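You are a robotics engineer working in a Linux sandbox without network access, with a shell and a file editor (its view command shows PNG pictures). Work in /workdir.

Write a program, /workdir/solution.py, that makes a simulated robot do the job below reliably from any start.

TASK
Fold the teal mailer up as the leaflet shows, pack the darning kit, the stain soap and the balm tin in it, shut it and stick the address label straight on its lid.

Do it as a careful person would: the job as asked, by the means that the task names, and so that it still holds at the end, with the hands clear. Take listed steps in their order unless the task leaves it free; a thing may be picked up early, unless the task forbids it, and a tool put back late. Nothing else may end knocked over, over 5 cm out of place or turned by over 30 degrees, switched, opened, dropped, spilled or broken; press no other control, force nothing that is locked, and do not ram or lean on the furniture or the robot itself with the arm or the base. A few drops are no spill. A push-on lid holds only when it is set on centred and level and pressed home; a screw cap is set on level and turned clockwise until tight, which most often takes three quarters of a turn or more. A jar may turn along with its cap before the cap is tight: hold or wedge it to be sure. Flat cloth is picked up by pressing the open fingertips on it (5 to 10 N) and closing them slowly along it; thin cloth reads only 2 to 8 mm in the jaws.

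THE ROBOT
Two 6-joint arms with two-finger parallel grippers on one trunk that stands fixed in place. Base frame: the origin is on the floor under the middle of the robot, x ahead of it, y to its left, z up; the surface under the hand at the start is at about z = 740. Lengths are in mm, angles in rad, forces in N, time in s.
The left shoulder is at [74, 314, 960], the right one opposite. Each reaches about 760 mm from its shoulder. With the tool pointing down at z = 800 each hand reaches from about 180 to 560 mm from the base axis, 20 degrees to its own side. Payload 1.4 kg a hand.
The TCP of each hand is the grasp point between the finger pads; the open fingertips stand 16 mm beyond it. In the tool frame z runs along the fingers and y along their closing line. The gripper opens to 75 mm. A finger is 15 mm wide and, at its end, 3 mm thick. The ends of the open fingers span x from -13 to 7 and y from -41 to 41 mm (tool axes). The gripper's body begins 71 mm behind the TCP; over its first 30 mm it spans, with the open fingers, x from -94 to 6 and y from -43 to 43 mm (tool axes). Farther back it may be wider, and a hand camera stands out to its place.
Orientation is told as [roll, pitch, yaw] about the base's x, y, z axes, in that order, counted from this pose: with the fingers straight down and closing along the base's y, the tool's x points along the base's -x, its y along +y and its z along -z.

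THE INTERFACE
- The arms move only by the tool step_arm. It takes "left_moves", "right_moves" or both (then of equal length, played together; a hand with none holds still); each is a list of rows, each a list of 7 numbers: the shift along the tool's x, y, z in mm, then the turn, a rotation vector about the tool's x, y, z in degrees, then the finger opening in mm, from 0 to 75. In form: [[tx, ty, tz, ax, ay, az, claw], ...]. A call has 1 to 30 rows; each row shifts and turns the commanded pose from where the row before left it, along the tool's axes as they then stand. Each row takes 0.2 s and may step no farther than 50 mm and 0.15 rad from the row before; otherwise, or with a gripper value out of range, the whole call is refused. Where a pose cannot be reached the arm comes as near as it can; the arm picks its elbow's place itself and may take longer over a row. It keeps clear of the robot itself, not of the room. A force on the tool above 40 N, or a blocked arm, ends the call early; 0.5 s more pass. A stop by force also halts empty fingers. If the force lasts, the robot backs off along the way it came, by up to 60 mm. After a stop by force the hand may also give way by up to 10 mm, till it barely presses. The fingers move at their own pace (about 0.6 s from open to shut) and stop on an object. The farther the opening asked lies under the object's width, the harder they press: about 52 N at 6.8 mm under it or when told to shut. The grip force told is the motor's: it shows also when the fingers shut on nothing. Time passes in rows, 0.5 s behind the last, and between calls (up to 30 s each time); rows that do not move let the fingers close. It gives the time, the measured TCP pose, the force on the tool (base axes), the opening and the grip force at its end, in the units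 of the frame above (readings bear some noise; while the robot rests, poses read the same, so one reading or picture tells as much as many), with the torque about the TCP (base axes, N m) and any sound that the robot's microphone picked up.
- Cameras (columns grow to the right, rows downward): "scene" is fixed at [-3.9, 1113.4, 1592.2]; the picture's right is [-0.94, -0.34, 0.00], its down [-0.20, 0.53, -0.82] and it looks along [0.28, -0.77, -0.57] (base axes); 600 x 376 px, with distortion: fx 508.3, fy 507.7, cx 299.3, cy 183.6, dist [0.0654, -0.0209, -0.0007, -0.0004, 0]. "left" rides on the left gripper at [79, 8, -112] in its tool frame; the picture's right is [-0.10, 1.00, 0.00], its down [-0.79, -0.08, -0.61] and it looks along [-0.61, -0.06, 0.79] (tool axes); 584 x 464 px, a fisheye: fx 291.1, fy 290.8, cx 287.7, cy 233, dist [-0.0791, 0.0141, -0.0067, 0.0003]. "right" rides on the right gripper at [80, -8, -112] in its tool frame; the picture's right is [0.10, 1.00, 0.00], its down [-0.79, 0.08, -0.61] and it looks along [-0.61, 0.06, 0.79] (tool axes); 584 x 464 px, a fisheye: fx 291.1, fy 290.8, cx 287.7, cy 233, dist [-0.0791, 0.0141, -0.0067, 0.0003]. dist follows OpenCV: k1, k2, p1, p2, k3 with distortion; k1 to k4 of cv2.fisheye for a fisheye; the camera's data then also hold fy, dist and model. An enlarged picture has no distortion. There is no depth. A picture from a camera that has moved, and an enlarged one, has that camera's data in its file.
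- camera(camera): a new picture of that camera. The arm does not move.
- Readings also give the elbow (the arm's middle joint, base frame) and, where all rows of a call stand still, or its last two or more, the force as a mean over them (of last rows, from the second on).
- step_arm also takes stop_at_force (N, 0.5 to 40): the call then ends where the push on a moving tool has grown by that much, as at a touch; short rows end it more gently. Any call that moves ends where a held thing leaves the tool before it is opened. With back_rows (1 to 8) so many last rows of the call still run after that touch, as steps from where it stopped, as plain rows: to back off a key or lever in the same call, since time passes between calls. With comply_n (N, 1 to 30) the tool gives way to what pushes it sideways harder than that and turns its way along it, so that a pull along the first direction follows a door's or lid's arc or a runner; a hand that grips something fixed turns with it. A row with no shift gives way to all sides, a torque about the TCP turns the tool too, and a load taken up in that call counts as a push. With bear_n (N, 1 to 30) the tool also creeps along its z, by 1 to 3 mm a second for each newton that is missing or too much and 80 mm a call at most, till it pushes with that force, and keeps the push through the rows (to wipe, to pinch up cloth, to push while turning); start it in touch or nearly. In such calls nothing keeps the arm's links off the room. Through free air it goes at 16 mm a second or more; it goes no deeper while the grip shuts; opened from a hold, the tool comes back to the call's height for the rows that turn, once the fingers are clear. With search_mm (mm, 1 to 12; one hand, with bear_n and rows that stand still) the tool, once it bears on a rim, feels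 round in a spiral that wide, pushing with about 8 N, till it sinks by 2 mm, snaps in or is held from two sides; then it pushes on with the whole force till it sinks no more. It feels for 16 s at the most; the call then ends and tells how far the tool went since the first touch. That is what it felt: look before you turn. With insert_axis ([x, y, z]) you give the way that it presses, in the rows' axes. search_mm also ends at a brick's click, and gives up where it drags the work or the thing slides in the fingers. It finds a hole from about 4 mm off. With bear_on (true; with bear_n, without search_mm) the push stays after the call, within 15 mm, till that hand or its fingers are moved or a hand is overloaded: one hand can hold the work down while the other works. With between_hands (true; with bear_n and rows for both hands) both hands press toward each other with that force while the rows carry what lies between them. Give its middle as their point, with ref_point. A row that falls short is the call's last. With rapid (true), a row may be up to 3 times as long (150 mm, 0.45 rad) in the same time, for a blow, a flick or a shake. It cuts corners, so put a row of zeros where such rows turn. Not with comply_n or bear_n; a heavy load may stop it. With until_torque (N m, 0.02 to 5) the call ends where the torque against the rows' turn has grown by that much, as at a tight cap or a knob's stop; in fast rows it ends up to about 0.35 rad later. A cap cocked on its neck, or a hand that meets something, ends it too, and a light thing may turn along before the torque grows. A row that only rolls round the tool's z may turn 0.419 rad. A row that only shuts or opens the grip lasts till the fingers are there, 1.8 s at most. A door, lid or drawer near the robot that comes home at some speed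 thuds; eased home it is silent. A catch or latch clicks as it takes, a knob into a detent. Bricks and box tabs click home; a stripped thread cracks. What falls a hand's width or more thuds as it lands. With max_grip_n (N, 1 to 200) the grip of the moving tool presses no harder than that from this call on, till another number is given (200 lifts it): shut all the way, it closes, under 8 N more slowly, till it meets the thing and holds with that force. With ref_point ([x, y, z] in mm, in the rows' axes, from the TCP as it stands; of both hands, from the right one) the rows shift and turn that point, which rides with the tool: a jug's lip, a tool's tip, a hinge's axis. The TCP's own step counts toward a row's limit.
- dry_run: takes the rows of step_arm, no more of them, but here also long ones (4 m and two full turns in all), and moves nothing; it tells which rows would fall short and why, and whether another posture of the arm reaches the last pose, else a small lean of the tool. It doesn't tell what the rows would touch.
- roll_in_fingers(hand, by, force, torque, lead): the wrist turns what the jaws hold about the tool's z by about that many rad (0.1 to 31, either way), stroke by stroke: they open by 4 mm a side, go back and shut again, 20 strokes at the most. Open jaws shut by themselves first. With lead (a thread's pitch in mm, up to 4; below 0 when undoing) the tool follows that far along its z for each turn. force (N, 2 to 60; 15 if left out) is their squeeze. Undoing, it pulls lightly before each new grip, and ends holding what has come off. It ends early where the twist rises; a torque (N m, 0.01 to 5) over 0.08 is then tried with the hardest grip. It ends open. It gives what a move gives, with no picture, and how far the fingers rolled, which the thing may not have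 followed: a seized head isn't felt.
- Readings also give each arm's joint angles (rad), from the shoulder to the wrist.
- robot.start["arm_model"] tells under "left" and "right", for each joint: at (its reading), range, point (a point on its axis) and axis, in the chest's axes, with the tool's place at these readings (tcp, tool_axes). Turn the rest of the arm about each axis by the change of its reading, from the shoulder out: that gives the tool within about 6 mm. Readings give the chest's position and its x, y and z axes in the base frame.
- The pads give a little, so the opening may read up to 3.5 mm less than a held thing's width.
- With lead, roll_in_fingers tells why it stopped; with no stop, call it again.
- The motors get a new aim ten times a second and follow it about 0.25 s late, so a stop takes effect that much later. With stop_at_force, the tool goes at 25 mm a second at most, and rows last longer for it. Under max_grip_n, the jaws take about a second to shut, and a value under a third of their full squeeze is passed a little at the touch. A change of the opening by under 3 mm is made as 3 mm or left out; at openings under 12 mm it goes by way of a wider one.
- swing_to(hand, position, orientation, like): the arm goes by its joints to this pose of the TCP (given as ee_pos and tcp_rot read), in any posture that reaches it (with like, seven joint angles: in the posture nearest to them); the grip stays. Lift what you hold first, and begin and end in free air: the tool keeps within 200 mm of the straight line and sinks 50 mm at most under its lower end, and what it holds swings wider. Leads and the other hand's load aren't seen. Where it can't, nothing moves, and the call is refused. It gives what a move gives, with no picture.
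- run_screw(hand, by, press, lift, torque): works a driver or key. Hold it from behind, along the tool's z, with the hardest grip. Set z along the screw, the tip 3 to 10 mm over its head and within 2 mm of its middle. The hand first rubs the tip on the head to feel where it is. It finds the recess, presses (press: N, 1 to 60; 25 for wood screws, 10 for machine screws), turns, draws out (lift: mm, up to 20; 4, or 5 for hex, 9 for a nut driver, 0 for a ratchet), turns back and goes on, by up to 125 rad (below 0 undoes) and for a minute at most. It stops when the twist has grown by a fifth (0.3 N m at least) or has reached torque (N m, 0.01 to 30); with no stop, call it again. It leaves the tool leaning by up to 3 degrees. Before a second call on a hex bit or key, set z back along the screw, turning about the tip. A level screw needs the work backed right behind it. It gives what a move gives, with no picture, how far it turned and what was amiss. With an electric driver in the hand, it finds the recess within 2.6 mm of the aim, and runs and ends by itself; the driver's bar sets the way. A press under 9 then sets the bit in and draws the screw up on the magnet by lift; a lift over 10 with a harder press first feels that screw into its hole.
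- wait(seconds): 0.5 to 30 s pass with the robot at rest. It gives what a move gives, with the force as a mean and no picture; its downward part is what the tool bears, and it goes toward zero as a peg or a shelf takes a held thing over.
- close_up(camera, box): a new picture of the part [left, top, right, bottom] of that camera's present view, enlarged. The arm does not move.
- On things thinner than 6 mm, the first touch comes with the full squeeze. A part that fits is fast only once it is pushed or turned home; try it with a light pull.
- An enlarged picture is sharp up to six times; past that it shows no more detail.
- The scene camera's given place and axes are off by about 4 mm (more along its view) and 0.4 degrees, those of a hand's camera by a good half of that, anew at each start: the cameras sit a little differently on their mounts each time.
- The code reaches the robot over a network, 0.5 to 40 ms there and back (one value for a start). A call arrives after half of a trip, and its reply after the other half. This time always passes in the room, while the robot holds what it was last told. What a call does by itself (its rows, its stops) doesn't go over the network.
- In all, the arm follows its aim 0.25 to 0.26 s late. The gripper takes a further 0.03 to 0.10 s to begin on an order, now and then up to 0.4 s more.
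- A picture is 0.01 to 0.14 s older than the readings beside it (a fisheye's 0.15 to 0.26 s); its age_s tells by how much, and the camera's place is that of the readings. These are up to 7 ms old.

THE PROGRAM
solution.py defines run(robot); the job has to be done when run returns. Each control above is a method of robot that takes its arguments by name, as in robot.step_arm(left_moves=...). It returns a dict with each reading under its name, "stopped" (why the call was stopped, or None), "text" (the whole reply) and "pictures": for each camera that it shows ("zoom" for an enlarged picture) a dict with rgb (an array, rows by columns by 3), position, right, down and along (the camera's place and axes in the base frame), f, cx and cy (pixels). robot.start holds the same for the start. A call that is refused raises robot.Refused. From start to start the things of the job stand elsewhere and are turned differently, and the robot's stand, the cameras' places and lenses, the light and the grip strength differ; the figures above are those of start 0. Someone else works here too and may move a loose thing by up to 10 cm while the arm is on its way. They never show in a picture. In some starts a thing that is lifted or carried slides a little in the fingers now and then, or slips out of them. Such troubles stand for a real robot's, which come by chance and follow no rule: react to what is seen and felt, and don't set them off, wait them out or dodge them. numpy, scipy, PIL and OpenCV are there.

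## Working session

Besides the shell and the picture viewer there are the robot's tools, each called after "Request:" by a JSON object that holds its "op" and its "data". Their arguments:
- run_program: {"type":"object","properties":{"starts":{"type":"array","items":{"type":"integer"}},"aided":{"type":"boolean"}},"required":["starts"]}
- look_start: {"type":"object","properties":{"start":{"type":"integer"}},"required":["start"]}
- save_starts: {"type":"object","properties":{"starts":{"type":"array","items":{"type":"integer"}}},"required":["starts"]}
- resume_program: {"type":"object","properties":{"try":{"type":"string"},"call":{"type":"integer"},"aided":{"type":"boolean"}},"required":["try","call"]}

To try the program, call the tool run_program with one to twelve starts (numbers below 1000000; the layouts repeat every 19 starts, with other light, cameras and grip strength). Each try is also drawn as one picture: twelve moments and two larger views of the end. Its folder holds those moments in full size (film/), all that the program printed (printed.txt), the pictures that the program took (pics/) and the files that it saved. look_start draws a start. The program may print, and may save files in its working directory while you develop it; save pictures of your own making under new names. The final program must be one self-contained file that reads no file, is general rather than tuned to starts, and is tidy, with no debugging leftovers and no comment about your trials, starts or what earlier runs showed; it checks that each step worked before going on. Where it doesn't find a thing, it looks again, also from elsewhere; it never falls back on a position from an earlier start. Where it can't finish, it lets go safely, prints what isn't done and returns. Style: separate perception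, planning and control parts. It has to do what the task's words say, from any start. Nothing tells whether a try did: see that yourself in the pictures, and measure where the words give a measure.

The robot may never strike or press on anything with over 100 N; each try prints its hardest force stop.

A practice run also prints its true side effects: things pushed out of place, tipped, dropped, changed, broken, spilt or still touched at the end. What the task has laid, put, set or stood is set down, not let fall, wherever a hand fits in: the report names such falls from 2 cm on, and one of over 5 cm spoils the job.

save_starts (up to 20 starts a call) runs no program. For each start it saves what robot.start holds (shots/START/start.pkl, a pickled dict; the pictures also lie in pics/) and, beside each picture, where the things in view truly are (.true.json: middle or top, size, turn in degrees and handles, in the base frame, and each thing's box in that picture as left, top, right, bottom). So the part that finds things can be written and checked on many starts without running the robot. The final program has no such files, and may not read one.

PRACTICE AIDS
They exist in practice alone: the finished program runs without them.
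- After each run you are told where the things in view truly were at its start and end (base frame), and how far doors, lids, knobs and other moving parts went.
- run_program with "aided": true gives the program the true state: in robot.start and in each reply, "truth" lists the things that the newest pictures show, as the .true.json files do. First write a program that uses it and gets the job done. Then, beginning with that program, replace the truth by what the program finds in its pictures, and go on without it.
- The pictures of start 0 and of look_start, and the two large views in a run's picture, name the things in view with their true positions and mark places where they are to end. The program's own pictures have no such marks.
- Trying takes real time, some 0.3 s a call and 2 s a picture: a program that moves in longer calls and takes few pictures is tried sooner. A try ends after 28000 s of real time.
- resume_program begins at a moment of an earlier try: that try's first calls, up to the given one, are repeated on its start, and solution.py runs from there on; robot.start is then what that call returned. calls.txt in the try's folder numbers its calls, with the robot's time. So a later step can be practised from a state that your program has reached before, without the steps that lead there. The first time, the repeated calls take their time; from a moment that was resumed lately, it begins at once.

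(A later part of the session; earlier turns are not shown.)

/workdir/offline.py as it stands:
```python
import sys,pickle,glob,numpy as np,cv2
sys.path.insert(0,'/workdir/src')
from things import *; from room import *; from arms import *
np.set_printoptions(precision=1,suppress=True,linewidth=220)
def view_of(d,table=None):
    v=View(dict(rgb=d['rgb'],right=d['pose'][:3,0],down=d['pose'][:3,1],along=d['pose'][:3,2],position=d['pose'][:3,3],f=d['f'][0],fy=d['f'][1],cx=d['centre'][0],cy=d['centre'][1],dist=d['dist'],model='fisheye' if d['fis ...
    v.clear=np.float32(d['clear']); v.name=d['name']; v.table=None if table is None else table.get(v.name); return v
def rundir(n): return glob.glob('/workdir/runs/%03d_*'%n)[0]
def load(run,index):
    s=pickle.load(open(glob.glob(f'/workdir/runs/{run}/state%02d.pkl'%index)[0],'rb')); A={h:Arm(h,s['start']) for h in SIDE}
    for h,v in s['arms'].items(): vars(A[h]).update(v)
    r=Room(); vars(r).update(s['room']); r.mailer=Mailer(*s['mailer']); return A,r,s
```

```bash
cd /workdir && ls && wc -l src/*.py && cat /tmp/g.py && cat src/body.py
```

```text
build.py
dev.py
exp
fit0.py
fit2.py
hooks.py
last.sh
lay.py
lk.py
log.txt
logs.sh
offline.py
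old
pics
runs
shots
show.py
solution.py
src
start0
t.py
tile.py
tplace.py
v
verbose.txt
   207 src/arms.py
   118 src/body.py
    92 src/camera.py
    91 src/closing.py
   109 src/eyes.py
   214 src/folding.py
   196 src/geom.py
    19 src/job.py
    76 src/labelling.py
    70 src/mailer.py
   153 src/outline.py
   133 src/packing.py
   326 src/plans.py
    73 src/room.py
   221 src/stages.py
    72 src/survey.py
   160 src/things.py
   122 src/worker.py
  2452 total
import sys,re; sys.path.insert(0,'/workdir')
from offline import *
import matplotlib; matplotlib.use('Agg'); import matplotlib.pyplot as plt
st=pickle.load(open('shots/9/start.pkl','rb')); A={h:Arm(h,st) for h in SIDE}
D=pickle.load(open('runs/100_start9/guard.pkl','rb')); rows=[]; free=[]; why={}
for h,Q,t in D:
    m=re.search(r'\(row (\d+): ([^;]*)',t); a=A[h]
    if m is None: k=None
    else:
        k=int(m.group(1))-2; why[m.group(2)]=why.get(m.group(2),0)+1
        if k<1 or 'body' not in m.group(2): continue
    b=arm_balls(a,Q[k if k else -1],0)[:,:-6]; d=[clear_of_blocks(b[:,i:i+1],[BEAM])[0] for i in range(b.shape[1])]; i=int(np.argmin(d))
    (rows if k else free).append((i-HAND_BALLS,d[i],*b[0,i],SIDE[h]))
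rows=np.array(rows); free=np.array(free); print(why,len(rows),len(free))
for i in np.unique(rows[:,0]): r=rows[rows[:,0]==i]; f=free[free[:,0]==i]; print(int(i),len(r),np.percentile(r[:,1],(0,10,50,90,100)),'free min',np.sort(f[:,1])[:3])
fig,ax=plt.subplots(2,2,figsize=(15,10))
for k,sel in enumerate((rows[:,0]==-1,rows[:,0]!=-1)):
    r=rows[sel]; c=ax[k,0].scatter(r[:,2],r[:,4],c=r[:,1],cmap='jet',vmin=0,vmax=45); plt.colorbar(c); ax[k,0].set_aspect('equal'); ax[k,1].scatter(r[:,3],r[:,1],c=r[:,4],cmap='jet')
plt.tight_layout(); plt.savefig('v/a.png',dpi=80)
import numpy as np
from geom import *

BEAM = (pose((50, 0, 889)), vec(100, 420, 30))
TABLE_TOP = (pose((600, 0, TABLE - 100)), vec(700, 1200, 100))
FINGER = np.array([(0, 10, 6), (-7, -2, 8), (1, -2, 6)]
                  + [(x, z, t / 2) for z, back, t in ((-15, -30, 10), (-28, -46, 13), (-42, -66, 17), (-58, -90, 22))
                     for x in np.linspace(7 - t / 2, back + t / 2, (7 - back) // t + 1)])
PALM = np.array([(x, y, -86, 16) for x in (-80, -56, -32, -9) for y in (-28, 0, 28)]
                + [(-44, 0, z, 31) for z in (-100, -120, -143, -166)]
                + [(25, 0, -100, 6), (50, 0, -106, 8), (79, 0, -112, 20)], float)
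FINGER_BALLS, HAND_BALLS = 2 * len(FINGER), 2 * len(FINGER) + len(PALM)
UPPER_ARM_BALLS = 6


def hand_balls(opening):
    """Balls (x, y, z, radius) that cover the hand, in the tool's frame."""
    x, z, r = FINGER.T
    y = opening / 2 + r * np.where(z > -10, 0.3, 0.85)
    return np.vstack([np.c_[x, y, z, r], np.c_[x, -y, z, r], PALM])


def arm_balls(arm, q, opening):
    """Balls that cover the hand and arm, for a stack of postures."""
    T, P, A = arm.chain.frames(np.atleast_2d(q) + np.radians(arm.calibration[:6]))
    hand = hand_balls(opening)
    hand_centres = hand[:, :3] @ T[:, :3, :3].transpose(0, 2, 1) + T[:, None, :3, 3]
    wrist = T[:, :3, :3] @ vec(-44, 0, -166) + T[:, :3, 3]
    motor = A[:, 4] * np.sign(A[0, 4] @ np.cross(A[0, 3], P[0, 3] - wrist[0]))
    links = ([(wrist + motor * s, 31) for s in (38, 68)]
             + [(wrist + (P[:, 3] - wrist) * s, 34) for s in (0.5, 1)]
             + [(P[:, 3] + (P[:, 2] - P[:, 3]) * s, 36) for s in np.linspace(0.14, 1, 7)]
             + [(P[:, 2] + (P[:, 1] - P[:, 2]) * s, 40) for s in np.linspace(0, 0.9, UPPER_ARM_BALLS)])
    centres = np.concatenate([hand_centres, np.stack([c for c, _ in links], 1)], 1)
    radii = np.r_[hand[:, 3], [r for _, r in links]]
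    return np.concatenate([apply(arm.foot(arm.calibration), centres),
                           np.broadcast_to(radii[:, None], centres.shape[:2] + (1,))], -1)


def clear_of_blocks(balls, blocks):
    """For each posture, the least distance of its balls from any of the blocks."""
    least = np.full(len(balls), np.inf)
    for T, half in blocks:
        p = np.abs((balls[..., :3] - T[:3, 3]) @ T[:3, :3]) - half
        outside = np.maximum(p, 0)
        d = np.sqrt((outside * outside).sum(-1)) + np.minimum(p.max(-1), 0) - balls[..., 3]
        least = np.minimum(least, d.min(-1))
    return least


def clear_of_balls(balls, others):
    """For each posture, the least distance of its balls from those of the other arm."""
    a, b = balls[..., :3], others[..., :3]
    square = (a * a).sum(-1)[:, :, None] + (b * b).sum(-1)[:, None] - 2 * a @ b.transpose(0, 2, 1)
    return (np.sqrt(np.maximum(square, 0)) - balls[:, :, None, 3] - others[:, None, :, 3]).min((1, 2))


def clear_of_robot(arm, q, balls, others=None):
    """Room (mm) that postures leave to the joint limits, to a stretched elbow, to the beam and to the other arm."""
    room = np.minimum(60 * np.minimum(arm.chain.margin(q), q[:, 2] - 0.4) + 6,
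                      clear_of_blocks(balls[:, :-UPPER_ARM_BALLS], [BEAM]) - 10)
    return room if others is None else np.minimum(room, clear_of_balls(balls, others) - 20)


class Router:
    """Finds ways through free air, as straight lines in the joints."""
    ROOM = 22.0

    def __init__(self, arm, opening, other_balls, blocks):
        self.arm, self.opening, self.others, self.blocks = arm, opening, other_balls, blocks + [TABLE_TOP]

    def clearance(self, q):
        q = np.atleast_2d(q)
        balls = arm_balls(self.arm, q, self.opening)
        return np.minimum(clear_of_blocks(balls, self.blocks), clear_of_robot(self.arm, q, balls, self.others) + 10)

    def distance(self, a, b):
        return np.linalg.norm((a - b) * (450, 450, 350, 220, 180, 110))

    def is_free(self, a, b, ends):
        """Whether the line keeps its distance, which may shrink toward the ends of the way."""
        q = np.linspace(a, b, 2 + int(self.distance(a, b) / 18))
        wanted = np.full(len(q), self.ROOM)
        for end, room in ends:
            wanted = np.minimum(wanted, [room - 3 + 0.08 * self.distance(p, end) for p in q])
        return (self.clearance(q) >= wanted).all()

    def route(self, start, goal):
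        """Postures from start to goal, the goal included; two trees grow toward each other."""
        ends = [(q, self.clearance(q)[0]) for q in (start, goal)]
        if self.is_free(start, goal, ends):
            return [goal]
        random = np.random.default_rng(0)
        trees = [[[start]], [[goal]]]
        for k in range(900):
            grown, facing = trees[k % 2], trees[1 - k % 2]
            path = grown[int(random.integers(len(grown))) if k % 4 > 1 else 0]
            T = self.arm.true_at(path[-1])
            step = random.normal(size=3) * 60 + (0, 0, 50) - T[:3, 2] * random.uniform(0, 90)
            q = self.arm.posture(shifted(T, step) @ pose(R=exp_rot(random.normal(size=3) * 0.25)))
            if q is None:
                continue
            q += (facing[0][0] - q) * random.uniform(0, 0.5) * (k % 3 == 0)
            if self.clearance(q)[0] < self.ROOM or not self.is_free(path[-1], q, ends):
                continue
            grown.append(path + [q])
            for other in sorted(facing, key=lambda p: self.distance(p[-1], q) + 60 * len(p))[:3]:
                if self.is_free(q, other[-1], ends):
                    joined = grown[-1] + other[::-1]
                    return self.shortened(joined[::-1] if k % 2 else joined, ends)
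        raise Trouble(f'the {self.arm.name} arm finds no free way')

    def shortened(self, path, ends):
        kept, i = [], 0
        while i < len(path) - 1:
            i = next(j for j in range(len(path) - 1, i, -1) if j == i + 1 or self.is_free(path[i], path[j], ends))
            kept.append(path[i])
        return kept
```

```bash
cd /workdir && cat src/arms.py src/worker.py
```

```text
import re
import numpy as np
from geom import *
from plans import *


class Arm:
    """One arm: its readings, its commanded pose, and the calibration between read and true poses.

    The calibration holds six joint offsets (degrees), the shift and turn of the arm's foot and
    the shift and turn of the camera on its mount (mm, degrees).
    """
    SAG = np.radians([0, 0.08, 0.12, 0.3, 0, 0])
    STIFFNESS = vec(80, 80, 80, 10, 10, 10)

    def __init__(self, name, start):
        self.name = name
        self.chain = Chain(start['arm_model'][name], np.array(start['chest position']))
        self.calibration = np.zeros(18)
        self.update(start)
        self.set_command(self.read)
        self.opening = self.width

    def update(self, reply):
        n = self.name
        self.read = pose(reply[n + '_ee_pos'], from_rpy(reply[n + '_tcp_rot']))
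        self.q = self.chain.ik(self.read, np.array(reply[n + '_joint angles'])[Chain.USED], 4)[0]
        self.width = reply[n + '_gripper_width']
        self.grip = reply[n + '_grasp_force']

    def sag(self, q):
        """How far the joints give beyond their readings under the arm's own weight."""
        T, P, A = self.chain.frames(q)
        weights = [(12, (P[1] + P[2]) / 2), (10, (P[2] + P[3]) / 2), (4.5, (P[3] + P[4]) / 2),
                   (4, P[5]), (7, apply(T, (-40, 0, -100)))]
        torque = np.zeros(6)
        for j in (1, 2, 3):
            for w, c in weights[j - 1:]:
                torque[j] += w * (A[j][1] * (c - P[j])[0] - A[j][0] * (c - P[j])[1]) / 1000
        return self.SAG * torque

    def foot(self, c):
        p = self.chain.point[0]
        R = exp_rot(np.radians(c[9:12]))
        return pose(p - R @ p + c[6:9], R)

    def true_at(self, q, calibration=None, sag=None):
        c = self.calibration if calibration is None else calibration
        return self.foot(c) @ self.chain.fk(q + np.radians(c[:6]) + (self.sag(q) if sag is None else sag))

    def joints_for(self, T, seed):
        """Motor angles near the seed that put the tool truly at T, and what is left of the error."""
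        c = self.calibration
        offset = np.radians(c[:6])
        q, error = self.chain.ik(inv(self.foot(c)) @ T, seed + offset)
        return q - offset - self.sag(q), error

    def posture(self, T):
        """Motor angles for T, without the sag or the limits; None where it is too far."""
        q = self.chain.solve(inv(self.foot(self.calibration)) @ T)
        return None if q is None else q - np.radians(self.calibration[:6])

    @property
    def pose(self):
        return self.true_at(self.q)

    def lead(self, q, push):
        """How far the motors' aim has to lead for the fingertips to exert a force."""
        T, J = self.chain.jacobian(q)
        return J.T @ np.r_[push, np.cross(TIP * T[:3, 2], push)] / 1000 / self.STIFFNESS

    def set_command(self, T):
        self.command, self.command_q = T, self.chain.ik(T, self.q)[0]
        self.push, self.aim = np.zeros(3), self.true_at(self.command_q)

    def calibrate(self, calibration):
        self.calibration = calibration
        self.set_command(self.command)


def nearest_on_path(poses, T):
    between = [blend(A, B, s) for A, B in zip(poses, poses[1:]) for s in np.linspace(0, 1, 9)]
    return min(between, key=lambda P: np.hypot(*gap(P, T)))


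class Mover:
    """Moves the hands along true poses in the base frame."""

    def __init__(self, robot):
        self.robot = robot
        self.arms = {h: Arm(h, robot.start) for h in SIDE}
        self.time = robot.start['time_s']
        self.clicks = 0

    def __getitem__(self, hand):
        return self.arms[hand]

    def take(self, reply):
        self.time = reply['time_s']
        self.clicks += sum(line.count('click') for line in reply['text'].split('\n') if line.startswith('heard'))
        for arm in self.arms.values():
            arm.update(reply)
        return reply

    def wait(self, seconds):
        self.take(self.robot.wait(seconds=float(np.clip(seconds, 0.5, 30))))

    def state(self, hand):
        arm = self[hand]
        return Way(arm.aim, arm.opening, arm.push)

    def rows_through(self, paths, speed, turn):
        """Rows of (motor angles, waypoint) through the waypoints, of which each hand has equally many."""
        rows = {h: [] for h in paths}
        at = {h: self.state(h) for h in paths}
        q = {h: self[h].command_q for h in paths}
        for ways in zip(*paths.values()):
            to = {h: (way if isinstance(way, Way) else Way(way)).after(at[h]) for h, way in zip(paths, ways)}
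            seconds = max(max(*(gap(at[h].T, to[h].T) / vec(speed, turn)), abs(to[h].opening - at[h].opening) / 70,
                              np.linalg.norm(to[h].push - at[h].push) / 20) for h in paths)
            n = max(1, int(np.ceil(seconds * 5 - 0.01)))
            for h in paths:
                a, b, arm = at[h], to[h], self[h]
                for s in np.arange(1, n + 1) / n:
                    way = Way(blend(a.T, b.T, s), a.opening + s * (b.opening - a.opening), a.push + s * (b.push - a.push))
                    q[h], error = arm.joints_for(way.T, q[h])
                    if error > 1 or arm.chain.margin(q[h]) < -0.03:
                        raise Trouble(f'the {h} hand cannot reach {np.round(way.T[:3, 3])}')
                    led = q[h] + arm.lead(q[h], way.push)
                    rows[h].append((np.clip(led, *(arm.chain.range + (0.03, -0.03)).T), way))
            at = to
        return rows

    def refined(self, rows):
        """The rows, with those split that step farther than the robot allows."""
        out = {h: [] for h in rows}
        last = {h: self[h].command_q for h in rows}
        for row in zip(*rows.values()):
            row = dict(zip(rows, row))
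            n = 1 + int(max(max(gap(self[h].chain.fk(last[h]), self[h].chain.fk(q)) / vec(46, 8.2))
                            for h, (q, _) in row.items()))
            for h, (q, way) in row.items():
                out[h] += [(last[h] + (q - last[h]) * (i + 1) / n, way) for i in range(n)]
                last[h] = q
        return out

    def send(self, rows, options):
        """One call of up to 30 rows; gives the reply and the poses that were asked for."""
        poses = {h: [self[h].command] + [self[h].chain.fk(q) for q, _ in r] for h, r in rows.items()}
        moves = {}
        for h, P in poses.items():
            steps = [inv(A) @ B for A, B in zip(P, P[1:])]
            moves[h + '_moves'] = [[*np.round(D[:3, 3], 4).tolist(), *np.round(np.degrees(rotvec(D[:3, :3])), 4).tolist(),
                                    round(float(way.opening), 1)] for D, (_, way) in zip(steps, rows[h])]
        return self.take(self.robot.step_arm(**moves, **options)), poses

    def play(self, rows, rest=0, **options):
        """Sends the rows; tells whether all of them ran."""
        rows = {h: r + r[-1:] * rest for h, r in rows.items()}
        resumed = 0
        while len(next(iter(rows.values()))):
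            rows = self.refined(rows)
            reply, poses = self.send({h: r[:30] for h, r in rows.items()}, options)
            stopped = reply['stopped'] or ''
            idle = {h: (self[h].command_q, self.state(h)) for h in SIDE if h not in rows}
            if 'now the measured' in stopped:
                for arm in self.arms.values():
                    arm.set_command(arm.read)
                if 'left the tool' in stopped and resumed < 4:
                    resumed += 1
                    done = int(re.search(r'row (\d+)', stopped).group(1))
                    rows = {h: r[min(done, len(r) - 1):] for h, r in rows.items()}
                    rows.update({h: [row] * len(next(iter(rows.values()))) for h, row in idle.items()})
                    continue
                if idle:
                    self.play({h: [row] for h, row in idle.items()})
                return False
            if stopped or 'out of reach' in reply['text']:
                for h, P in poses.items():
                    self[h].set_command(nearest_on_path(P, self[h].read))
                return False
            for h, r in rows.items():
                arm, (q, way) = self[h], r[:30][-1]
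                arm.command, arm.command_q = poses[h][-1], q
                arm.aim, arm.opening, arm.push = way.T, way.opening, way.push
            rows = {h: r[30:] for h, r in rows.items()}
        return True

    def move(self, paths, speed=150, turn=36, rest=0, **options):
        """Straight lines through each hand's waypoints, at speed (mm/s) and turn (degrees/s) at the most."""
        paths = {h: p if isinstance(p, list) else [p] for h, p in paths.items()}
        if not self.play(self.rows_through(paths, speed, turn), rest, **options):
            raise Trouble(f'the {" and ".join(paths)} hand was stopped on its way')

    def go(self, hand, path, **options):
        self.move({hand: path}, **options)

    def swing(self, hand, postures, opening=None, rest=0):
        """Goes by the joints through the postures."""
        arm, rows = self[hand], []
        opening = arm.opening if opening is None else opening
        for a, b in zip([arm.command_q] + postures, postures):
            P = arm.chain.fk(np.linspace(a, b, 11))
            n = 1 + int((np.array([gap(A, B) for A, B in zip(P, P[1:])]) * 10 / (40, 7.8)).max())
            rows += [(q, Way(arm.true_at(q), opening, np.zeros(3))) for q in np.linspace(a, b, n + 1)[1:]]
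        if not self.play({hand: rows}, rest):
            raise Trouble(f'the {hand} arm was stopped on its way')
import numpy as np
from geom import *
from mailer import *
from arms import *
from body import *
from outline import *
from things import *
from eyes import *
from room import *
from plans import *
from stages import *

LYING = (8, 8, 1, 0.2, 0.2, 4)
SHOVED = (50, 50, 1, 0.2, 0.2, 15)
TIPPED = (10, 10, 6, 3, 6, 4)


class Worker:
    """Gets about and looks round."""

    def __init__(self, robot):
        self.mover = Mover(robot)
        self.eyes = Eyes(robot, self.mover)
        self.room = Room()
        self.places = {}

    def router(self, hand, opening=None, margin=0.0):
        other = self.mover[OTHER[hand]]
        opening = self.mover[hand].opening if opening is None else opening
        return Router(self.mover[hand], opening, arm_balls(other, other.q, other.width),
                      [(T, half + margin) for T, half in self.room.blocks()])

    def travel(self, hand, goal, opening=None, rest=0, margin=0.0):
        """Takes the hand through free air to a pose or a posture; margin makes room for what it holds."""
        arm = self.mover[hand]
        if goal.shape == (4, 4):
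            seed = arm.posture(goal)
            if seed is None or arm.chain.margin(seed) < 0:
                raise Trouble(f'the {hand} hand cannot reach {np.round(goal[:3, 3])}')
            goal = arm.joints_for(goal, seed)[0]
        widest = max(arm.opening, opening or 0)
        self.mover.swing(hand, self.router(hand, widest, margin).route(arm.command_q, goal), opening, rest)

    def rest(self, hand):
        """Takes the hand up and out of the way."""
        self.travel(hand, pose((270, SIDE[hand] * 400, TABLE + 230), DOWN))

    def at(self, hand, ways):
        return placed(self.room.mailer.T, hand, ways)

    def follow(self, hand, ways, **options):
        """Straight through ways that are given in the mailer's frame."""
        self.mover.go(hand, self.at(hand, ways), **options)

    def reach(self, hand, ways, **options):
        """Through free air to the first of the ways in the mailer's frame, then straight through the others."""
        self.travel(hand, self.at(hand, ways[0]).T, ways[0].opening)
        self.follow(hand, ways[1:] or ways, **options)

    def back_off(self, hand, opening, distance):
        """Stops pushing, opens the jaws and draws the hand back along its fingers."""
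        self.mover.go(hand, [Way(push=NO_PUSH), Way(opening=opening), self.mover[hand].aim @ pose((0, 0, -distance))])

    def pinch(self, hand, least, most):
        """Shuts the jaws; tells whether they hold something of the expected thickness."""
        self.mover.go(hand, Way(opening=0), rest=3)
        return least < self.mover[hand].width < most

    def expect(self, folds=None, T=None):
        self.room.mailer = self.room.mailer.changed(T, folds)

    def fold(self, name):
        return self.room.mailer.folds[name]

    def view_from(self, hand, target, distances, slopes, near=None, shun=(), size=45.0):
        """A picture of the target from a free posture, near the given one and away from the shunned eyes."""
        router = self.router(hand)
        near = self.mover[hand].q if near is None else near
        points = (vantage_points(router, target, distances, slopes, size=size)
                  or vantage_points(router, target, (200, 480), (25, 90), 900, size=size))
        points.sort(key=lambda p: router.distance(p[0], near) + sum(3 * max(0, 160 - np.linalg.norm(p[1] - e)) for e in shun))
        for q, _ in points[:3]:
            try:
                self.travel(hand, q, rest=2)
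                return self.eyes.take(hand)
            except Trouble:
                continue
        raise Trouble(f'the {hand} hand finds no place to look from')

    def accept(self, fit, spread):
        T = fit.mailer.T
        self.room.mailer = fit.mailer if spread is TIPPED else fit.mailer.changed(pose(T[:3, 3], rot(EZ, heading(T))))
        return fit

    def inspect(self, hand, loose=None, near=None, spread=LYING, target=(0, 0, 50)):
        """Finds the mailer anew, with the loose folds, from near a way that the hand is about to take."""
        guess, views, loose = self.room.mailer, [], loose or {}
        if spread is not TIPPED:
            guess = guess.changed(levelled(guess.T))
        near = None if near is None else self.mover[hand].posture(self.at(hand, near).T)
        for attempt in range(4):
            far = 70 * (attempt > 1)
            views.append(self.view_from(hand, apply(guess.T, target), (260 + far, 340 + far), (35, 80), near,
                                        [view.pose[:3, 3] for view in views]))
            fit = fit_mailer(views, guess, spread, loose)
            if fit.support < 0.7 and spread is not TIPPED:
                fit = max(fit, fit_mailer(views, guess, SHOVED, loose), key=lambda f: f.support)
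            if fit.support > 0.8 - 0.06 * attempt and fit.doubt[[0, 1, 5]].max() < 1 + 0.2 * attempt:
                return self.accept(fit, spread)
        raise Trouble('the mailer does not look as it should')

    def approach(self, starts, loose=None):
        """Takes the hands to where their ways start, and makes sure from there that the free mailer has not moved."""
        first = next(iter(starts))
        for attempt in range(4):
            for hand in reversed(starts):
                self.travel(hand, self.at(hand, starts[hand]).T, starts[hand].opening, rest=2 * (hand == first))
            fit = Fit([self.eyes.take(first)], self.room.mailer, (3, 3, 1, 0.2, 0.2, 1.5), loose or {}, reach=12.0)
            if fit.support > 0.6 - 0.1 * attempt:
                return self.accept(fit, LYING)
            self.inspect(first, loose, starts[first])
        raise Trouble('the mailer does not stay where it is')
```

```bash
cd /workdir && cat src/folding.py src/stages.py
```

```text
import numpy as np
from worker import *


class Folder(Worker):
    """Folds the flat blank up into an open box. Each crease is taken far beyond square, since it springs back."""

    def drag_blank(self):
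        arms = self.mover.arms
        for attempt in range(4):
            self.inspect('left', near=scoop_ways()[0], target=(80, 40, 0))
            here, goal = self.room.mailer.T, self.places['scoop']
            if attempt or not can_drag(here, goal):
                goal = place_for_scoop(arms, self.room.fixed(), here)
            good = STAGES['scoop'].room(arms, here, self.room.fixed()) > 4
            if np.allclose(here, goal, atol=0.01) or good and (attempt or np.hypot(*gap(here, goal)) < 20):
                return
            ways = drag_ways()
            self.approach({hand: ways[0] for hand in SIDE})
            self.mover.move({h: self.at(h, ways[1]) for h in SIDE}, rest=1)
            self.mover.move({h: self.at(h, ways[2:4]) for h in SIDE}, speed=40)
            self.mover.move({h: placed(goal, h, ways[4]) for h in SIDE}, speed=60, turn=15, rest=2)
            self.mover.move({h: placed(goal, h, ways[5:]) for h in SIDE})
            self.expect(T=goal)
        raise Trouble('the blank cannot be drawn into reach')

    def scoop(self):
        """Gets a finger of the left hand under the lid's wing."""
        scoop, stop = scoop_ways(), backstop_ways()
        self.approach({'left': scoop[0], 'right': stop[0]})
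        self.mover.move({'left': self.at('left', scoop[1]), 'right': self.at('right', stop[1])}, rest=1)
        self.mover.move({'left': self.at('left', scoop[2:4]), 'right': self.at('right', stop[2:4])}, speed=50, rest=2)
        for way in scoop[4:]:
            self.follow('left', way, speed=50)
        self.follow('right', stop[4:])

    def grip_lid(self):
        """Raises the lid with the back wall, and pinches it with the left hand."""
        loose = {'back': 10, 'lid': 4, 'left wing': 6}
        for attempt in range(5):
            start = max(self.fold('back') - 8, 10)
            if start > 10:
                self.reach('left', [raise_lid_way(start, 70), raise_lid_way(start)])
            else:
                self.scoop()
            pin = pin_base_ways()
            self.inspect('right', loose, pin[0], TIPPED, (60, 0, 0))
            self.expect(T=levelled(self.room.mailer.T))
            self.reach('right', pin, speed=70, rest=1)
            self.follow('left', [raise_lid_way(a) for a in (10, 20, 35, 50, 65, 80) if a >= start] + [lid_way(78, 7, opening=30)])
            self.follow('left', lid_way(82, 8), rest=3)
            held = 1.2 < self.mover['left'].width < 4.5
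            if not held:
                self.back_off('left', 50, 90)
            self.follow('right', [Way(push=NO_PUSH), pin[0]])
            self.expect({'back': 80 if held else 20, 'lid': 7 * held, 'left wing': 0})
            self.rest('right')
            if held:
                return
            self.inspect('left', loose | {'back': 25}, scoop_ways()[0], target=(80, 40, 0))
        raise Trouble('the lid cannot be raised')

    def crease_back_wall(self):
        """The left hand lays the lid over the base, and the right one presses the back wall down."""
        goal, right = self.places['back'], self.mover['right']
        over = (self.at('left', [lid_way(62, 4)])
                + placed(self.places['upright'] @ pose((8, 0, 0)), 'left', [lid_way(62, 4)])
                + placed(self.places['upright'], 'left', [lid_way(85, 8), lid_way(106, 8)])
                + placed(goal, 'left', [lid_way(114, 8), lid_way(126, 9), lid_way(141, 9), Way(push=(0, 0, -3))]))
        self.mover.go('left', over, speed=60, turn=20, rest=2)
        self.expect({'back': 138, 'lid': 8}, goal)
        self.inspect('right', {'back': 4, 'lid': 5}, press_back_way(138, 50))
        mailer = self.room.mailer
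        grip = inv(mailer.T @ panel_pose('lid', mailer.folds)) @ self.mover['left'].pose
        self.reach('right', [press_back_way(138, 50), press_back_way(138, 6)], rest=1)
        for angle, force in ((141, 8), (146, 16), (150, 22), (154, 24), (156, 27), (157, 30)):
            self.mover.move({'right': self.at('right', press_back_way(angle, force=force)),
                             'left': self.at('left', lid_way(angle, min(4, 155 - angle), grip, push=(0, 0, -2)))},
                            speed=50, rest=3)
            if force >= 24:
                self.mover.wait(12)
                if apply(right.pose, (0, 0, TIP))[2] < mailer.T[2, 3] + 18:
                    break
        self.follow('right', [press_back_way(146), press_back_way(138, 10), press_back_way(138, 50)])
        self.rest('right')
        self.follow('left', lid_way(125, 5, grip), speed=80, turn=25)
        self.mover.go('left', placed(self.places['front'], 'left', lid_way(102, 2)), speed=80, turn=25)
        self.expect({'back': 100, 'lid': 0, 'left back ear': -44, 'right back ear': -44}, self.places['front'])

    def raise_front_wall(self):
        """The left hand rocks the mailer by its lid, so that the right one can pinch the front wall and bend it up."""
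        goal = self.places['front']
        self.mover.go('left', placed(goal, 'left', [lid_way(92), lid_way(80, tilt=10), lid_way(74, tilt=26)]),
                      speed=80, turn=20, rest=2)
        self.expect({'back': 82, 'lid': -8}, goal @ rocked(22))
        for attempt in range(3):
            self.inspect('right', {'back': 10, 'lid': 10, 'left back ear': 12, 'right back ear': 12},
                         front_way(0, 28, 75, 90), TIPPED, (-30, 0, 20))
            tilt = np.degrees(np.arcsin(-self.room.mailer.T[2, 0]))
            self.reach('right', [front_way(0, 50 - tilt, 75, back) for back in (80, 0)], rest=1)
            if self.pinch('right', 1.2, 8):
                break
            self.back_off('right', 75, 80)
        else:
            raise Trouble('the front wall cannot be gripped')
        level, steps = levelled(self.room.mailer.T @ inv(rocked(tilt))), ((16, 40), (7, 65), (0, 88))
        self.mover.move({'right': [placed(level @ rocked(t), 'right', front_way(a)) for t, a in steps] + [Way(push=(0, 0, -8))],
                         'left': placed(goal, 'left', [lid_way(88 - t / 2, tilt=t) for t, _ in steps] + [Way()])},
                        turn=25, rest=2)
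        if self.mover['right'].width < 1.2:
            raise Trouble('the front wall has slipped')
        self.back_off('left', 50, 100)
        self.expect({'front': 88, 'back': 88, 'lid': 0}, level)
        self.rest('left')
        self.carry('right', front_way(90), 'left')

    def carry(self, hand, grip, stage, force=14.0):
        """Slides the mailer to its place for a stage, and holds it down there."""
        goal = self.places[stage]
        self.mover.go(hand, [Way(push=(0, 0, -2)), placed(goal, hand, Way(grip.T)), Way(push=(0, 0, -force))],
                      speed=60, turn=20, rest=2)
        self.expect(T=goal)

    def loose_walls(self, hand, spread):
        return {'front': 3, 'back': 5, 'lid': 5} | {f'{hand} {part}': s for part, s in spread.items()}

    def fold_ears(self, hand):
        self.inspect(hand, self.loose_walls(hand, {'back ear': 12}), ear_ways('front')[0][0], target=(0, SIDE[hand] * 50, 40))
        for wall in ('front', 'back'):
            name, (approach, fold, away) = f'{hand} {wall} ear', ear_ways(wall)
            for attempt in range(3):
                self.reach(hand, approach, rest=1)
                self.follow(hand, fold, speed=70, rest=2)
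                self.mover.wait(8)
                self.follow(hand, away, speed=100)
                self.expect({name: 82})
                self.inspect(hand, self.loose_walls(hand, {f'{wall} ear': 25}), away[-1], target=(0, SIDE[hand] * 50, 40))
                if self.fold(name) > 60:
                    break
            else:
                raise Trouble(f'the {name} does not stay folded')

    def raise_flap(self, hand):
        """The holding hand tips the mailer, so that this one gets under the side flap and breaks its crease."""
        holder, name = OTHER[hand], f'{hand} outer'
        under, (up, away) = under_flap_ways(hand), raise_flap_ways()
        for attempt in range(3):
            held = self.mover.state(holder)
            tipped = self.at(holder, Way(tipped_for(hand))).T @ inv(self.room.mailer.T) @ held.T
            self.reach(hand, under[:2])
            self.mover.go(holder, [Way(push=NO_PUSH), tipped], turn=15, rest=2)
            self.follow(hand, under[2:], speed=80, rest=1)
            self.mover.go(holder, [held.T, held], turn=15, rest=1)
            self.follow(hand, up, speed=70, rest=2)
            self.follow(hand, away, speed=110)
            self.expect({name: 40})
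            self.inspect(hand, self.loose_walls(hand, {'outer': 20, 'top': 4, 'inner': 4}), roll_ways()[0],
                         target=(0, SIDE[hand] * 60, 40))
            if self.fold(name) > 22:
                return
        raise Trouble(f'the {hand} side wall cannot be raised')

    def roll_wall(self, hand):
        """Rolls the flap over the ears and squeezes it into a double wall."""
        arm, self.mover.clicks = self.mover[hand], 0
        self.reach(hand, roll_ways(self.fold(f'{hand} outer') - 8), speed=70, rest=2)
        self.follow(hand, wall_way(32, 0, y=96.5), rest=3)
        for attempt in range(6):
            if arm.width < 10:
                break
            self.follow(hand, [Way(opening=min(arm.width + 7, 75)), wall_way(15, y=97.5)], rest=1)
            self.pinch(hand, 0, 10)
        if not 6 < arm.width < 10:
            raise Trouble(f'the {hand} wall does not close')
        self.mover.wait(4)
        self.expect(side_done(hand))

    def lock_wall(self, hand):
        """Slides the inner wall down under a light grip and presses on its top, till both its tabs have clicked in."""
        arm, T = self.mover[hand], self.room.mailer.T
        T = T @ pose((0, apply(inv(T) @ arm.pose, (0, 0, 10))[1] - SIDE[hand] * 99.5, 0))
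        for attempt in range(4):
            for stroke in range(2):
                if self.mover.clicks < 2:
                    self.mover.go(hand, placed(T, hand, [Way(opening=20, push=NO_PUSH), wall_way(30)]), rest=1, max_grip_n=10)
                    self.mover.go(hand, Way(opening=0), rest=9)
                    self.mover.go(hand, placed(T, hand, wall_way(18, push=(0, 0, -15))), speed=30, rest=2)
            self.mover.go(hand, [Way(arm.pose, push=NO_PUSH), Way(opening=30)], rest=1, max_grip_n=200)
            self.mover.go(hand, placed(T, hand, [wall_way(92), wall_top_way(90), wall_top_way(79)]), rest=1)
            for force in (3, 10, 20):
                self.mover.go(hand, placed(T, hand, wall_top_way(70, force)), speed=40, rest=2)
            self.mover.go(hand, placed(T, hand, [Way(push=NO_PUSH), wall_top_way(100)]))
            if self.mover.clicks >= 2 or attempt == 3:
                break
            self.mover.go(hand, placed(T, hand, [wall_way(92, 36), wall_way(30)]))
        if not self.mover.clicks:
            raise Trouble(f'the tabs of the {hand} wall do not click in')

    def hold_wall(self):
        """The left hand takes the box by its left wall."""
        for attempt in range(3):
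            self.inspect('left', {'back': 3, 'lid': 5}, wall_hold_way(100))
            self.approach({'left': wall_hold_way(100, 40)})
            self.follow('left', wall_hold_way(), rest=1)
            if self.pinch('left', 6, 11):
                return
            self.follow('left', [Way(opening=40), wall_hold_way(100)])
        raise Trouble('the left wall cannot be gripped')

    def change_hands(self):
        self.hold_wall()
        self.back_off('right', 40, 80)
        self.rest('right')
        self.carry('left', wall_hold_way(), 'right')
import numpy as np
from geom import *
from mailer import *
from body import *
from plans import *
from room import *

WALLS_UP = {'front': 88, 'back': 88, 'left back ear': -35, 'right back ear': -35}


def side_done(hand):
    return {f'{hand} {part}': 90 for part in ('front ear', 'back ear', 'outer', 'top', 'inner')}


BOX_UP = WALLS_UP | side_done('left') | side_done('right')


def postures_for(arm, ways):
    """Postures and balls along ways, or None where one of them is too far."""
    q = [arm.posture(w.T) for w in ways if w.T is not None]
    if any(p is None for p in q):
        return None, None
    return np.array(q), arm_balls(arm, np.array(q), max(w.opening or 0 for w in ways))


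def outline_balls(mailer):
    points = [apply(T, np.linspace(outline, np.roll(outline, -1, 0), 4)[:-1].reshape(-1, 3))
              for T, (_, _, _, outline) in zip(mailer.poses(), PANELS.values())]
    points = np.vstack(points)
    return np.c_[points, np.full(len(points), 4.0)][None]


class Stage:
    """A part of the job, as far as it matters for where the mailer has to lie.

    Each scene names the folds and the ways of one hand or both; two hands have equally many ways, or one has only one.
    """

    def __init__(self, nominal, *scenes):
        self.nominal = vec(*nominal)
        self.scenes = [(Mailer(np.eye(4), folds), ways) for folds, ways in scenes]
        self.shapes = [(outline_balls(mailer), mailer.blocks()[2:5]) for mailer, _ in self.scenes]

    def outline(self, T, index=0):
        balls = self.shapes[index][0]
        return np.concatenate([apply(T, balls[..., :3]), balls[..., 3:]], -1)

    def balls(self, arms, T):
        """All that the arms and the mailer take up."""
        found = [postures_for(arms[h], placed(T, h, w))[1] for _, ways in self.scenes for h, w in ways.items()]
        found += [self.outline(T, i) for i in range(len(self.scenes))]
        return np.vstack([b.reshape(-1, 4) for b in found if b is not None])

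    def room(self, arms, T, blocks, floor=-np.inf):
        """The least room (mm) that is left anywhere with the mailer at T; gives up early under floor."""
        least = np.inf
        for index, (_, ways) in enumerate(self.scenes):
            least = min(least, clear_of_blocks(self.outline(T, index), blocks)[0] - 6)
            lid, others = [(T @ B, half) for B, half in self.shapes[index][1]], None
            for hand, local in ways.items():
                q, balls = postures_for(arms[hand], placed(T, hand, local))
                if q is None:
                    return -300.0
                least = min(least, clear_of_robot(arms[hand], q, balls, others).min(), clear_of_blocks(balls, blocks).min() - 4,
                            clear_of_blocks(balls[:, HAND_BALLS:], lid).min() + 4)
                others = balls
            if least < floor:
                break
        return least

    def place(self, arms, blocks, start, allowed=None):
        """The pose near the nominal one that leaves enough room, also on the way there from start."""
        here = vec(*start[:2, 3], heading(start))
        room_here = clear_of_blocks(self.outline(start), blocks)[0]

        def merit(p, best=-np.inf):
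            T = lying(*p)
            cost = 0.04 * np.linalg.norm((p - self.nominal) * (1, 1, 3))
            if allowed is not None and not allowed(T):
                return -np.inf
            swept = np.concatenate([self.outline(lying(*(here + s * (p - here)))) for s in (0.2, 0.4, 0.6, 0.8)])
            on_the_way = clear_of_blocks(swept, blocks).min() + max(0, 14 - room_here)
            return min(self.room(arms, T, blocks, best + cost), on_the_way, 14) - cost

        random = np.random.default_rng(0)
        best = max((merit(p), i, p) for i, p in enumerate((self.nominal, here)))
        for k in range(0 if best[0] > 13 else 260):
            centre, width = (self.nominal, 1.0) if k < 90 else (best[2], 0.5 - 0.0017 * k)
            p = centre + random.normal(size=3) * (50, 60, 16) * width
            best = max(best, (merit(p, best[0]), k + 2, p))
        return lying(*best[2])


def flat(*groups):
    return [way for group in groups for way in group]


def side_scenes(hand, hold, folds):
    """The scenes in which a hand folds the ears and rolls the wall on its side, while the other one holds."""
    other = OTHER[hand]
    ears = flat(*ear_ways('front')[:2], *ear_ways('back')[:2])[::2]
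    wall = flat(under_flap_ways(hand), *raise_flap_ways(), roll_ways()[::2], [wall_way(15, 20), wall_top_way(70)])
    return [(folds, {other: [hold], hand: ears}), (folds, {other: [hold], hand: wall}),
            (folds, {other: [Way(tipped_for(hand) @ hold.T)]})]


def tipped_for(hand):
    """How the holding hand tips the mailer to lift this hand's flap, in the holding hand's mirrored frame."""
    return pose((8, 0, 46)) if hand == 'left' else hinge((0, 104.5, 0), EX, -12)


def make_stages():
    wing_in, wing_twist, wing_out = wing_twist_ways()
    wing = flat(wing_in, wing_twist[1::2], wing_out[-1:], wing_fold_ways()[0][:1], wing_fold_ways()[1][1::2])
    knee = knee_ways(44, 42)
    packing = [Way(pose((*spot, CARD)) @ item_way(leans[0], z).T, 56) for spot, _, leans in PACKING.values() for z in (0, 80)]
    return {
        'drag': Stage((0, 0, 0), ({}, {hand: drag_ways()[::2] for hand in SIDE})),
        'scoop': Stage((332, 10, 13),
                       ({}, {'right': backstop_ways()[3:4], 'left': scoop_ways()}),
                       ({}, {'right': pin_base_ways()[2:3],
                             'left': [raise_lid_way(a) for a in (10, 35, 65, 80)] + [lid_way(82, 8)]})),
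        'upright': Stage((415, 5, 14),
                         ({'back': 62}, {'left': [Way(pose((8, 0, 0)) @ lid_way(62, 4).T), lid_way(106, 8)]})),
        'back': Stage((425, 5, -20),
                      ({'back': 141, 'lid': 7}, {'left': [lid_way(141, 7), lid_way(154, 1)],
                                                 'right': [press_back_way(138, 50), press_back_way(154)]})),
        'front': Stage((400, 10, 33),
                       ({'back': 88}, {'left': [lid_way(74, tilt=26)] * 2 + [lid_way(84, tilt=7), lid_way(88)],
                                       'right': [Way(rocked(26) @ front_way(0, 24, back=back).T, 75) for back in (70, 0)]
                                       + [Way(rocked(7) @ front_way(65).T), front_way(88)]})),
        'left': Stage((400, 10, -6), *side_scenes('left', front_way(90), WALLS_UP)),
        'right': Stage((400, 62, 8), *side_scenes('right', wall_hold_way(), WALLS_UP | side_done('left'))),
        'pack': Stage((400, 100, -10), (BOX_UP, {'left': packing + [wall_hold_way(), wall_hold_way(100)]})),
        'tuck': Stage((428, 88, -10), (BOX_UP, {'left': [wall_hold_way()], 'right': flat(*tuck_twist_ways())})),
        'shut': Stage((402, 0, 0),
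                      (BOX_UP | {'tuck': 45}, {'left': [wall_hold_way()], 'right': wing}),
                      (BOX_UP | {'tuck': 45}, {'right': [wing_way(3, 178, 0)], 'left': wing}),
                      (BOX_UP | {'tuck': 45, 'lid': 44}, {'right': [wing_way(44, 178, 0)], 'left': flat(*knee[:2])}),
                      (BOX_UP | {'tuck': 114, 'lid': 44}, {'left': knee[2][:1], 'right': wing_release_ways(44)[2:]}),
                      (BOX_UP | {'tuck': 100, 'lid': 70}, {'left': knee[2][1:] + lid_down_ways()[2:3] + [press_lid_way(90)]})),
    }


STAGES = make_stages()


def can_drag(start, goal):
    """The fingertips in the back corners can only pull the blank toward its front."""
    corners = [(64, 160, 0), (64, -160, 0)]
    pull = (apply(start, corners) - apply(goal, corners)) @ unit(start[:3, 0] + goal[:3, 0])
    return np.allclose(start, goal, atol=0.01) or pull.min() > -3 and pull.max() > 5


def room_for(arms, hand, ways, blocks):
    """The least room (mm) that one hand has along ways, with the other one far off."""
    q, balls = postures_for(arms[hand], ways)
    return -300.0 if q is None else min(clear_of_robot(arms[hand], q, balls).min(), clear_of_blocks(balls, blocks).min() + 2)


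def best_grip(arms, name, T, leans, blocks):
    """The lean and yaw of the left hand that suit an item at T best, or None."""
    turns = range(0, 360, 15) if name == 'balm tin' else (0, 180, 14, -14, 166, 194)
    best = 0, None
    for rank, lean in enumerate(leans):
        for yaw in turns:
            ways = placed(T, 'left', [item_way(lean, z, ITEMS[name][1] + 22, yaw) for z in (0, 65)])
            room = room_for(arms, 'left', ways, blocks)
            merit = min(room, 20) + 20 - 2 * rank - (0 if name == 'balm tin' else abs(wrap(yaw, 180)) / 2)
            if room > 0 and merit > best[0]:
                best = merit, (lean, yaw)
    return best[1]


def best_label_grip(arms, room):
    """The right hand's grip on the label that leaves most room, both at the feeder and over the lid."""
    def merit(grip):
        pick = room_for(arms, 'right', placed(room.label, 'left', flat(*pick_label_ways(grip))), [TABLE_TOP])
        lay = room_for(arms, 'right', placed(room.mailer.T @ LABEL_ON_LID, 'left', flat(*lay_label_ways(grip))), room.fixed())
        return min(pick, lay, 20) - abs(grip[0] - 47) / 10 - abs(grip[1] + 10) / 10
    grip = max(((pitch, turn, side) for pitch in (47, 55, 62) for turn in range(-30, 60, 10) for side in (-1, 1)), key=merit)
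    if merit(grip) < -12:
        raise Trouble('the label is out of reach')
    return grip


def place_for_scoop(arms, blocks, start):
    def allowed(goal):
        return np.allclose(start, goal, atol=0.01) or can_drag(start, goal) and STAGES['drag'].room(arms, goal, blocks) > 0
    return STAGES['scoop'].place(arms, blocks, start, allowed)


def plan_places(arms, room):
    """The mailer's pose for each stage, and balls round all that the work takes up."""
    T, places = room.mailer.T, {}
    busy = [STAGES['drag'].balls(arms, T)]
    for name, stage in STAGES.items():
        if name != 'drag':
            goal = place_for_scoop(arms, room.fixed(), T) if name == 'scoop' else stage.place(arms, room.fixed(), T)
            busy += [stage.balls(arms, goal)] + [stage.outline(blend(T, goal, s))[0] for s in (0, 0.25, 0.5, 0.75)]
            places[name] = T = goal
    return places, np.vstack(busy)


def parking_spot(arms, room, name, lean, busy):
    """A spot on the bare table for an item that is held with this lean."""
    foot, best = arms['left'].chain.point[0], (-np.inf, None)
    busy, blocks = busy[busy[:, 2] - busy[:, 3] < TABLE + 60][None], room.fixed() + room.loose(name)
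    for distance in range(280, 560, 30):
        for yaw in range(-12, 60, 5):
            T = lying(*(foot + distance * vec(cosd(yaw), sind(yaw), 0))[:2], yaw)
            footprint = apply(T, np.vstack([rectangle((size, size)) for size in (40, 100)]))
            if footprint[:, 0].min() < room.near or not is_bare(room.table, footprint):
                continue
            ways = placed(T, 'left', [item_way(a, 0, 75) for a in (lean, PACKING[name][2][0])])
            merit = min(clear_of_blocks(busy, [item_block(name, T)])[0] - 10, room_for(arms, 'left', ways, blocks),
                        clear_of_blocks(np.r_[T[:3, 3], 45][None, None], blocks)[0], 25)
            best = max(best, (merit - abs(distance - 420) / 40, T), key=lambda option: option[0])
    if best[1] is None:
        raise Trouble(f'there is no free spot for the {name}')
    return best[1]
```

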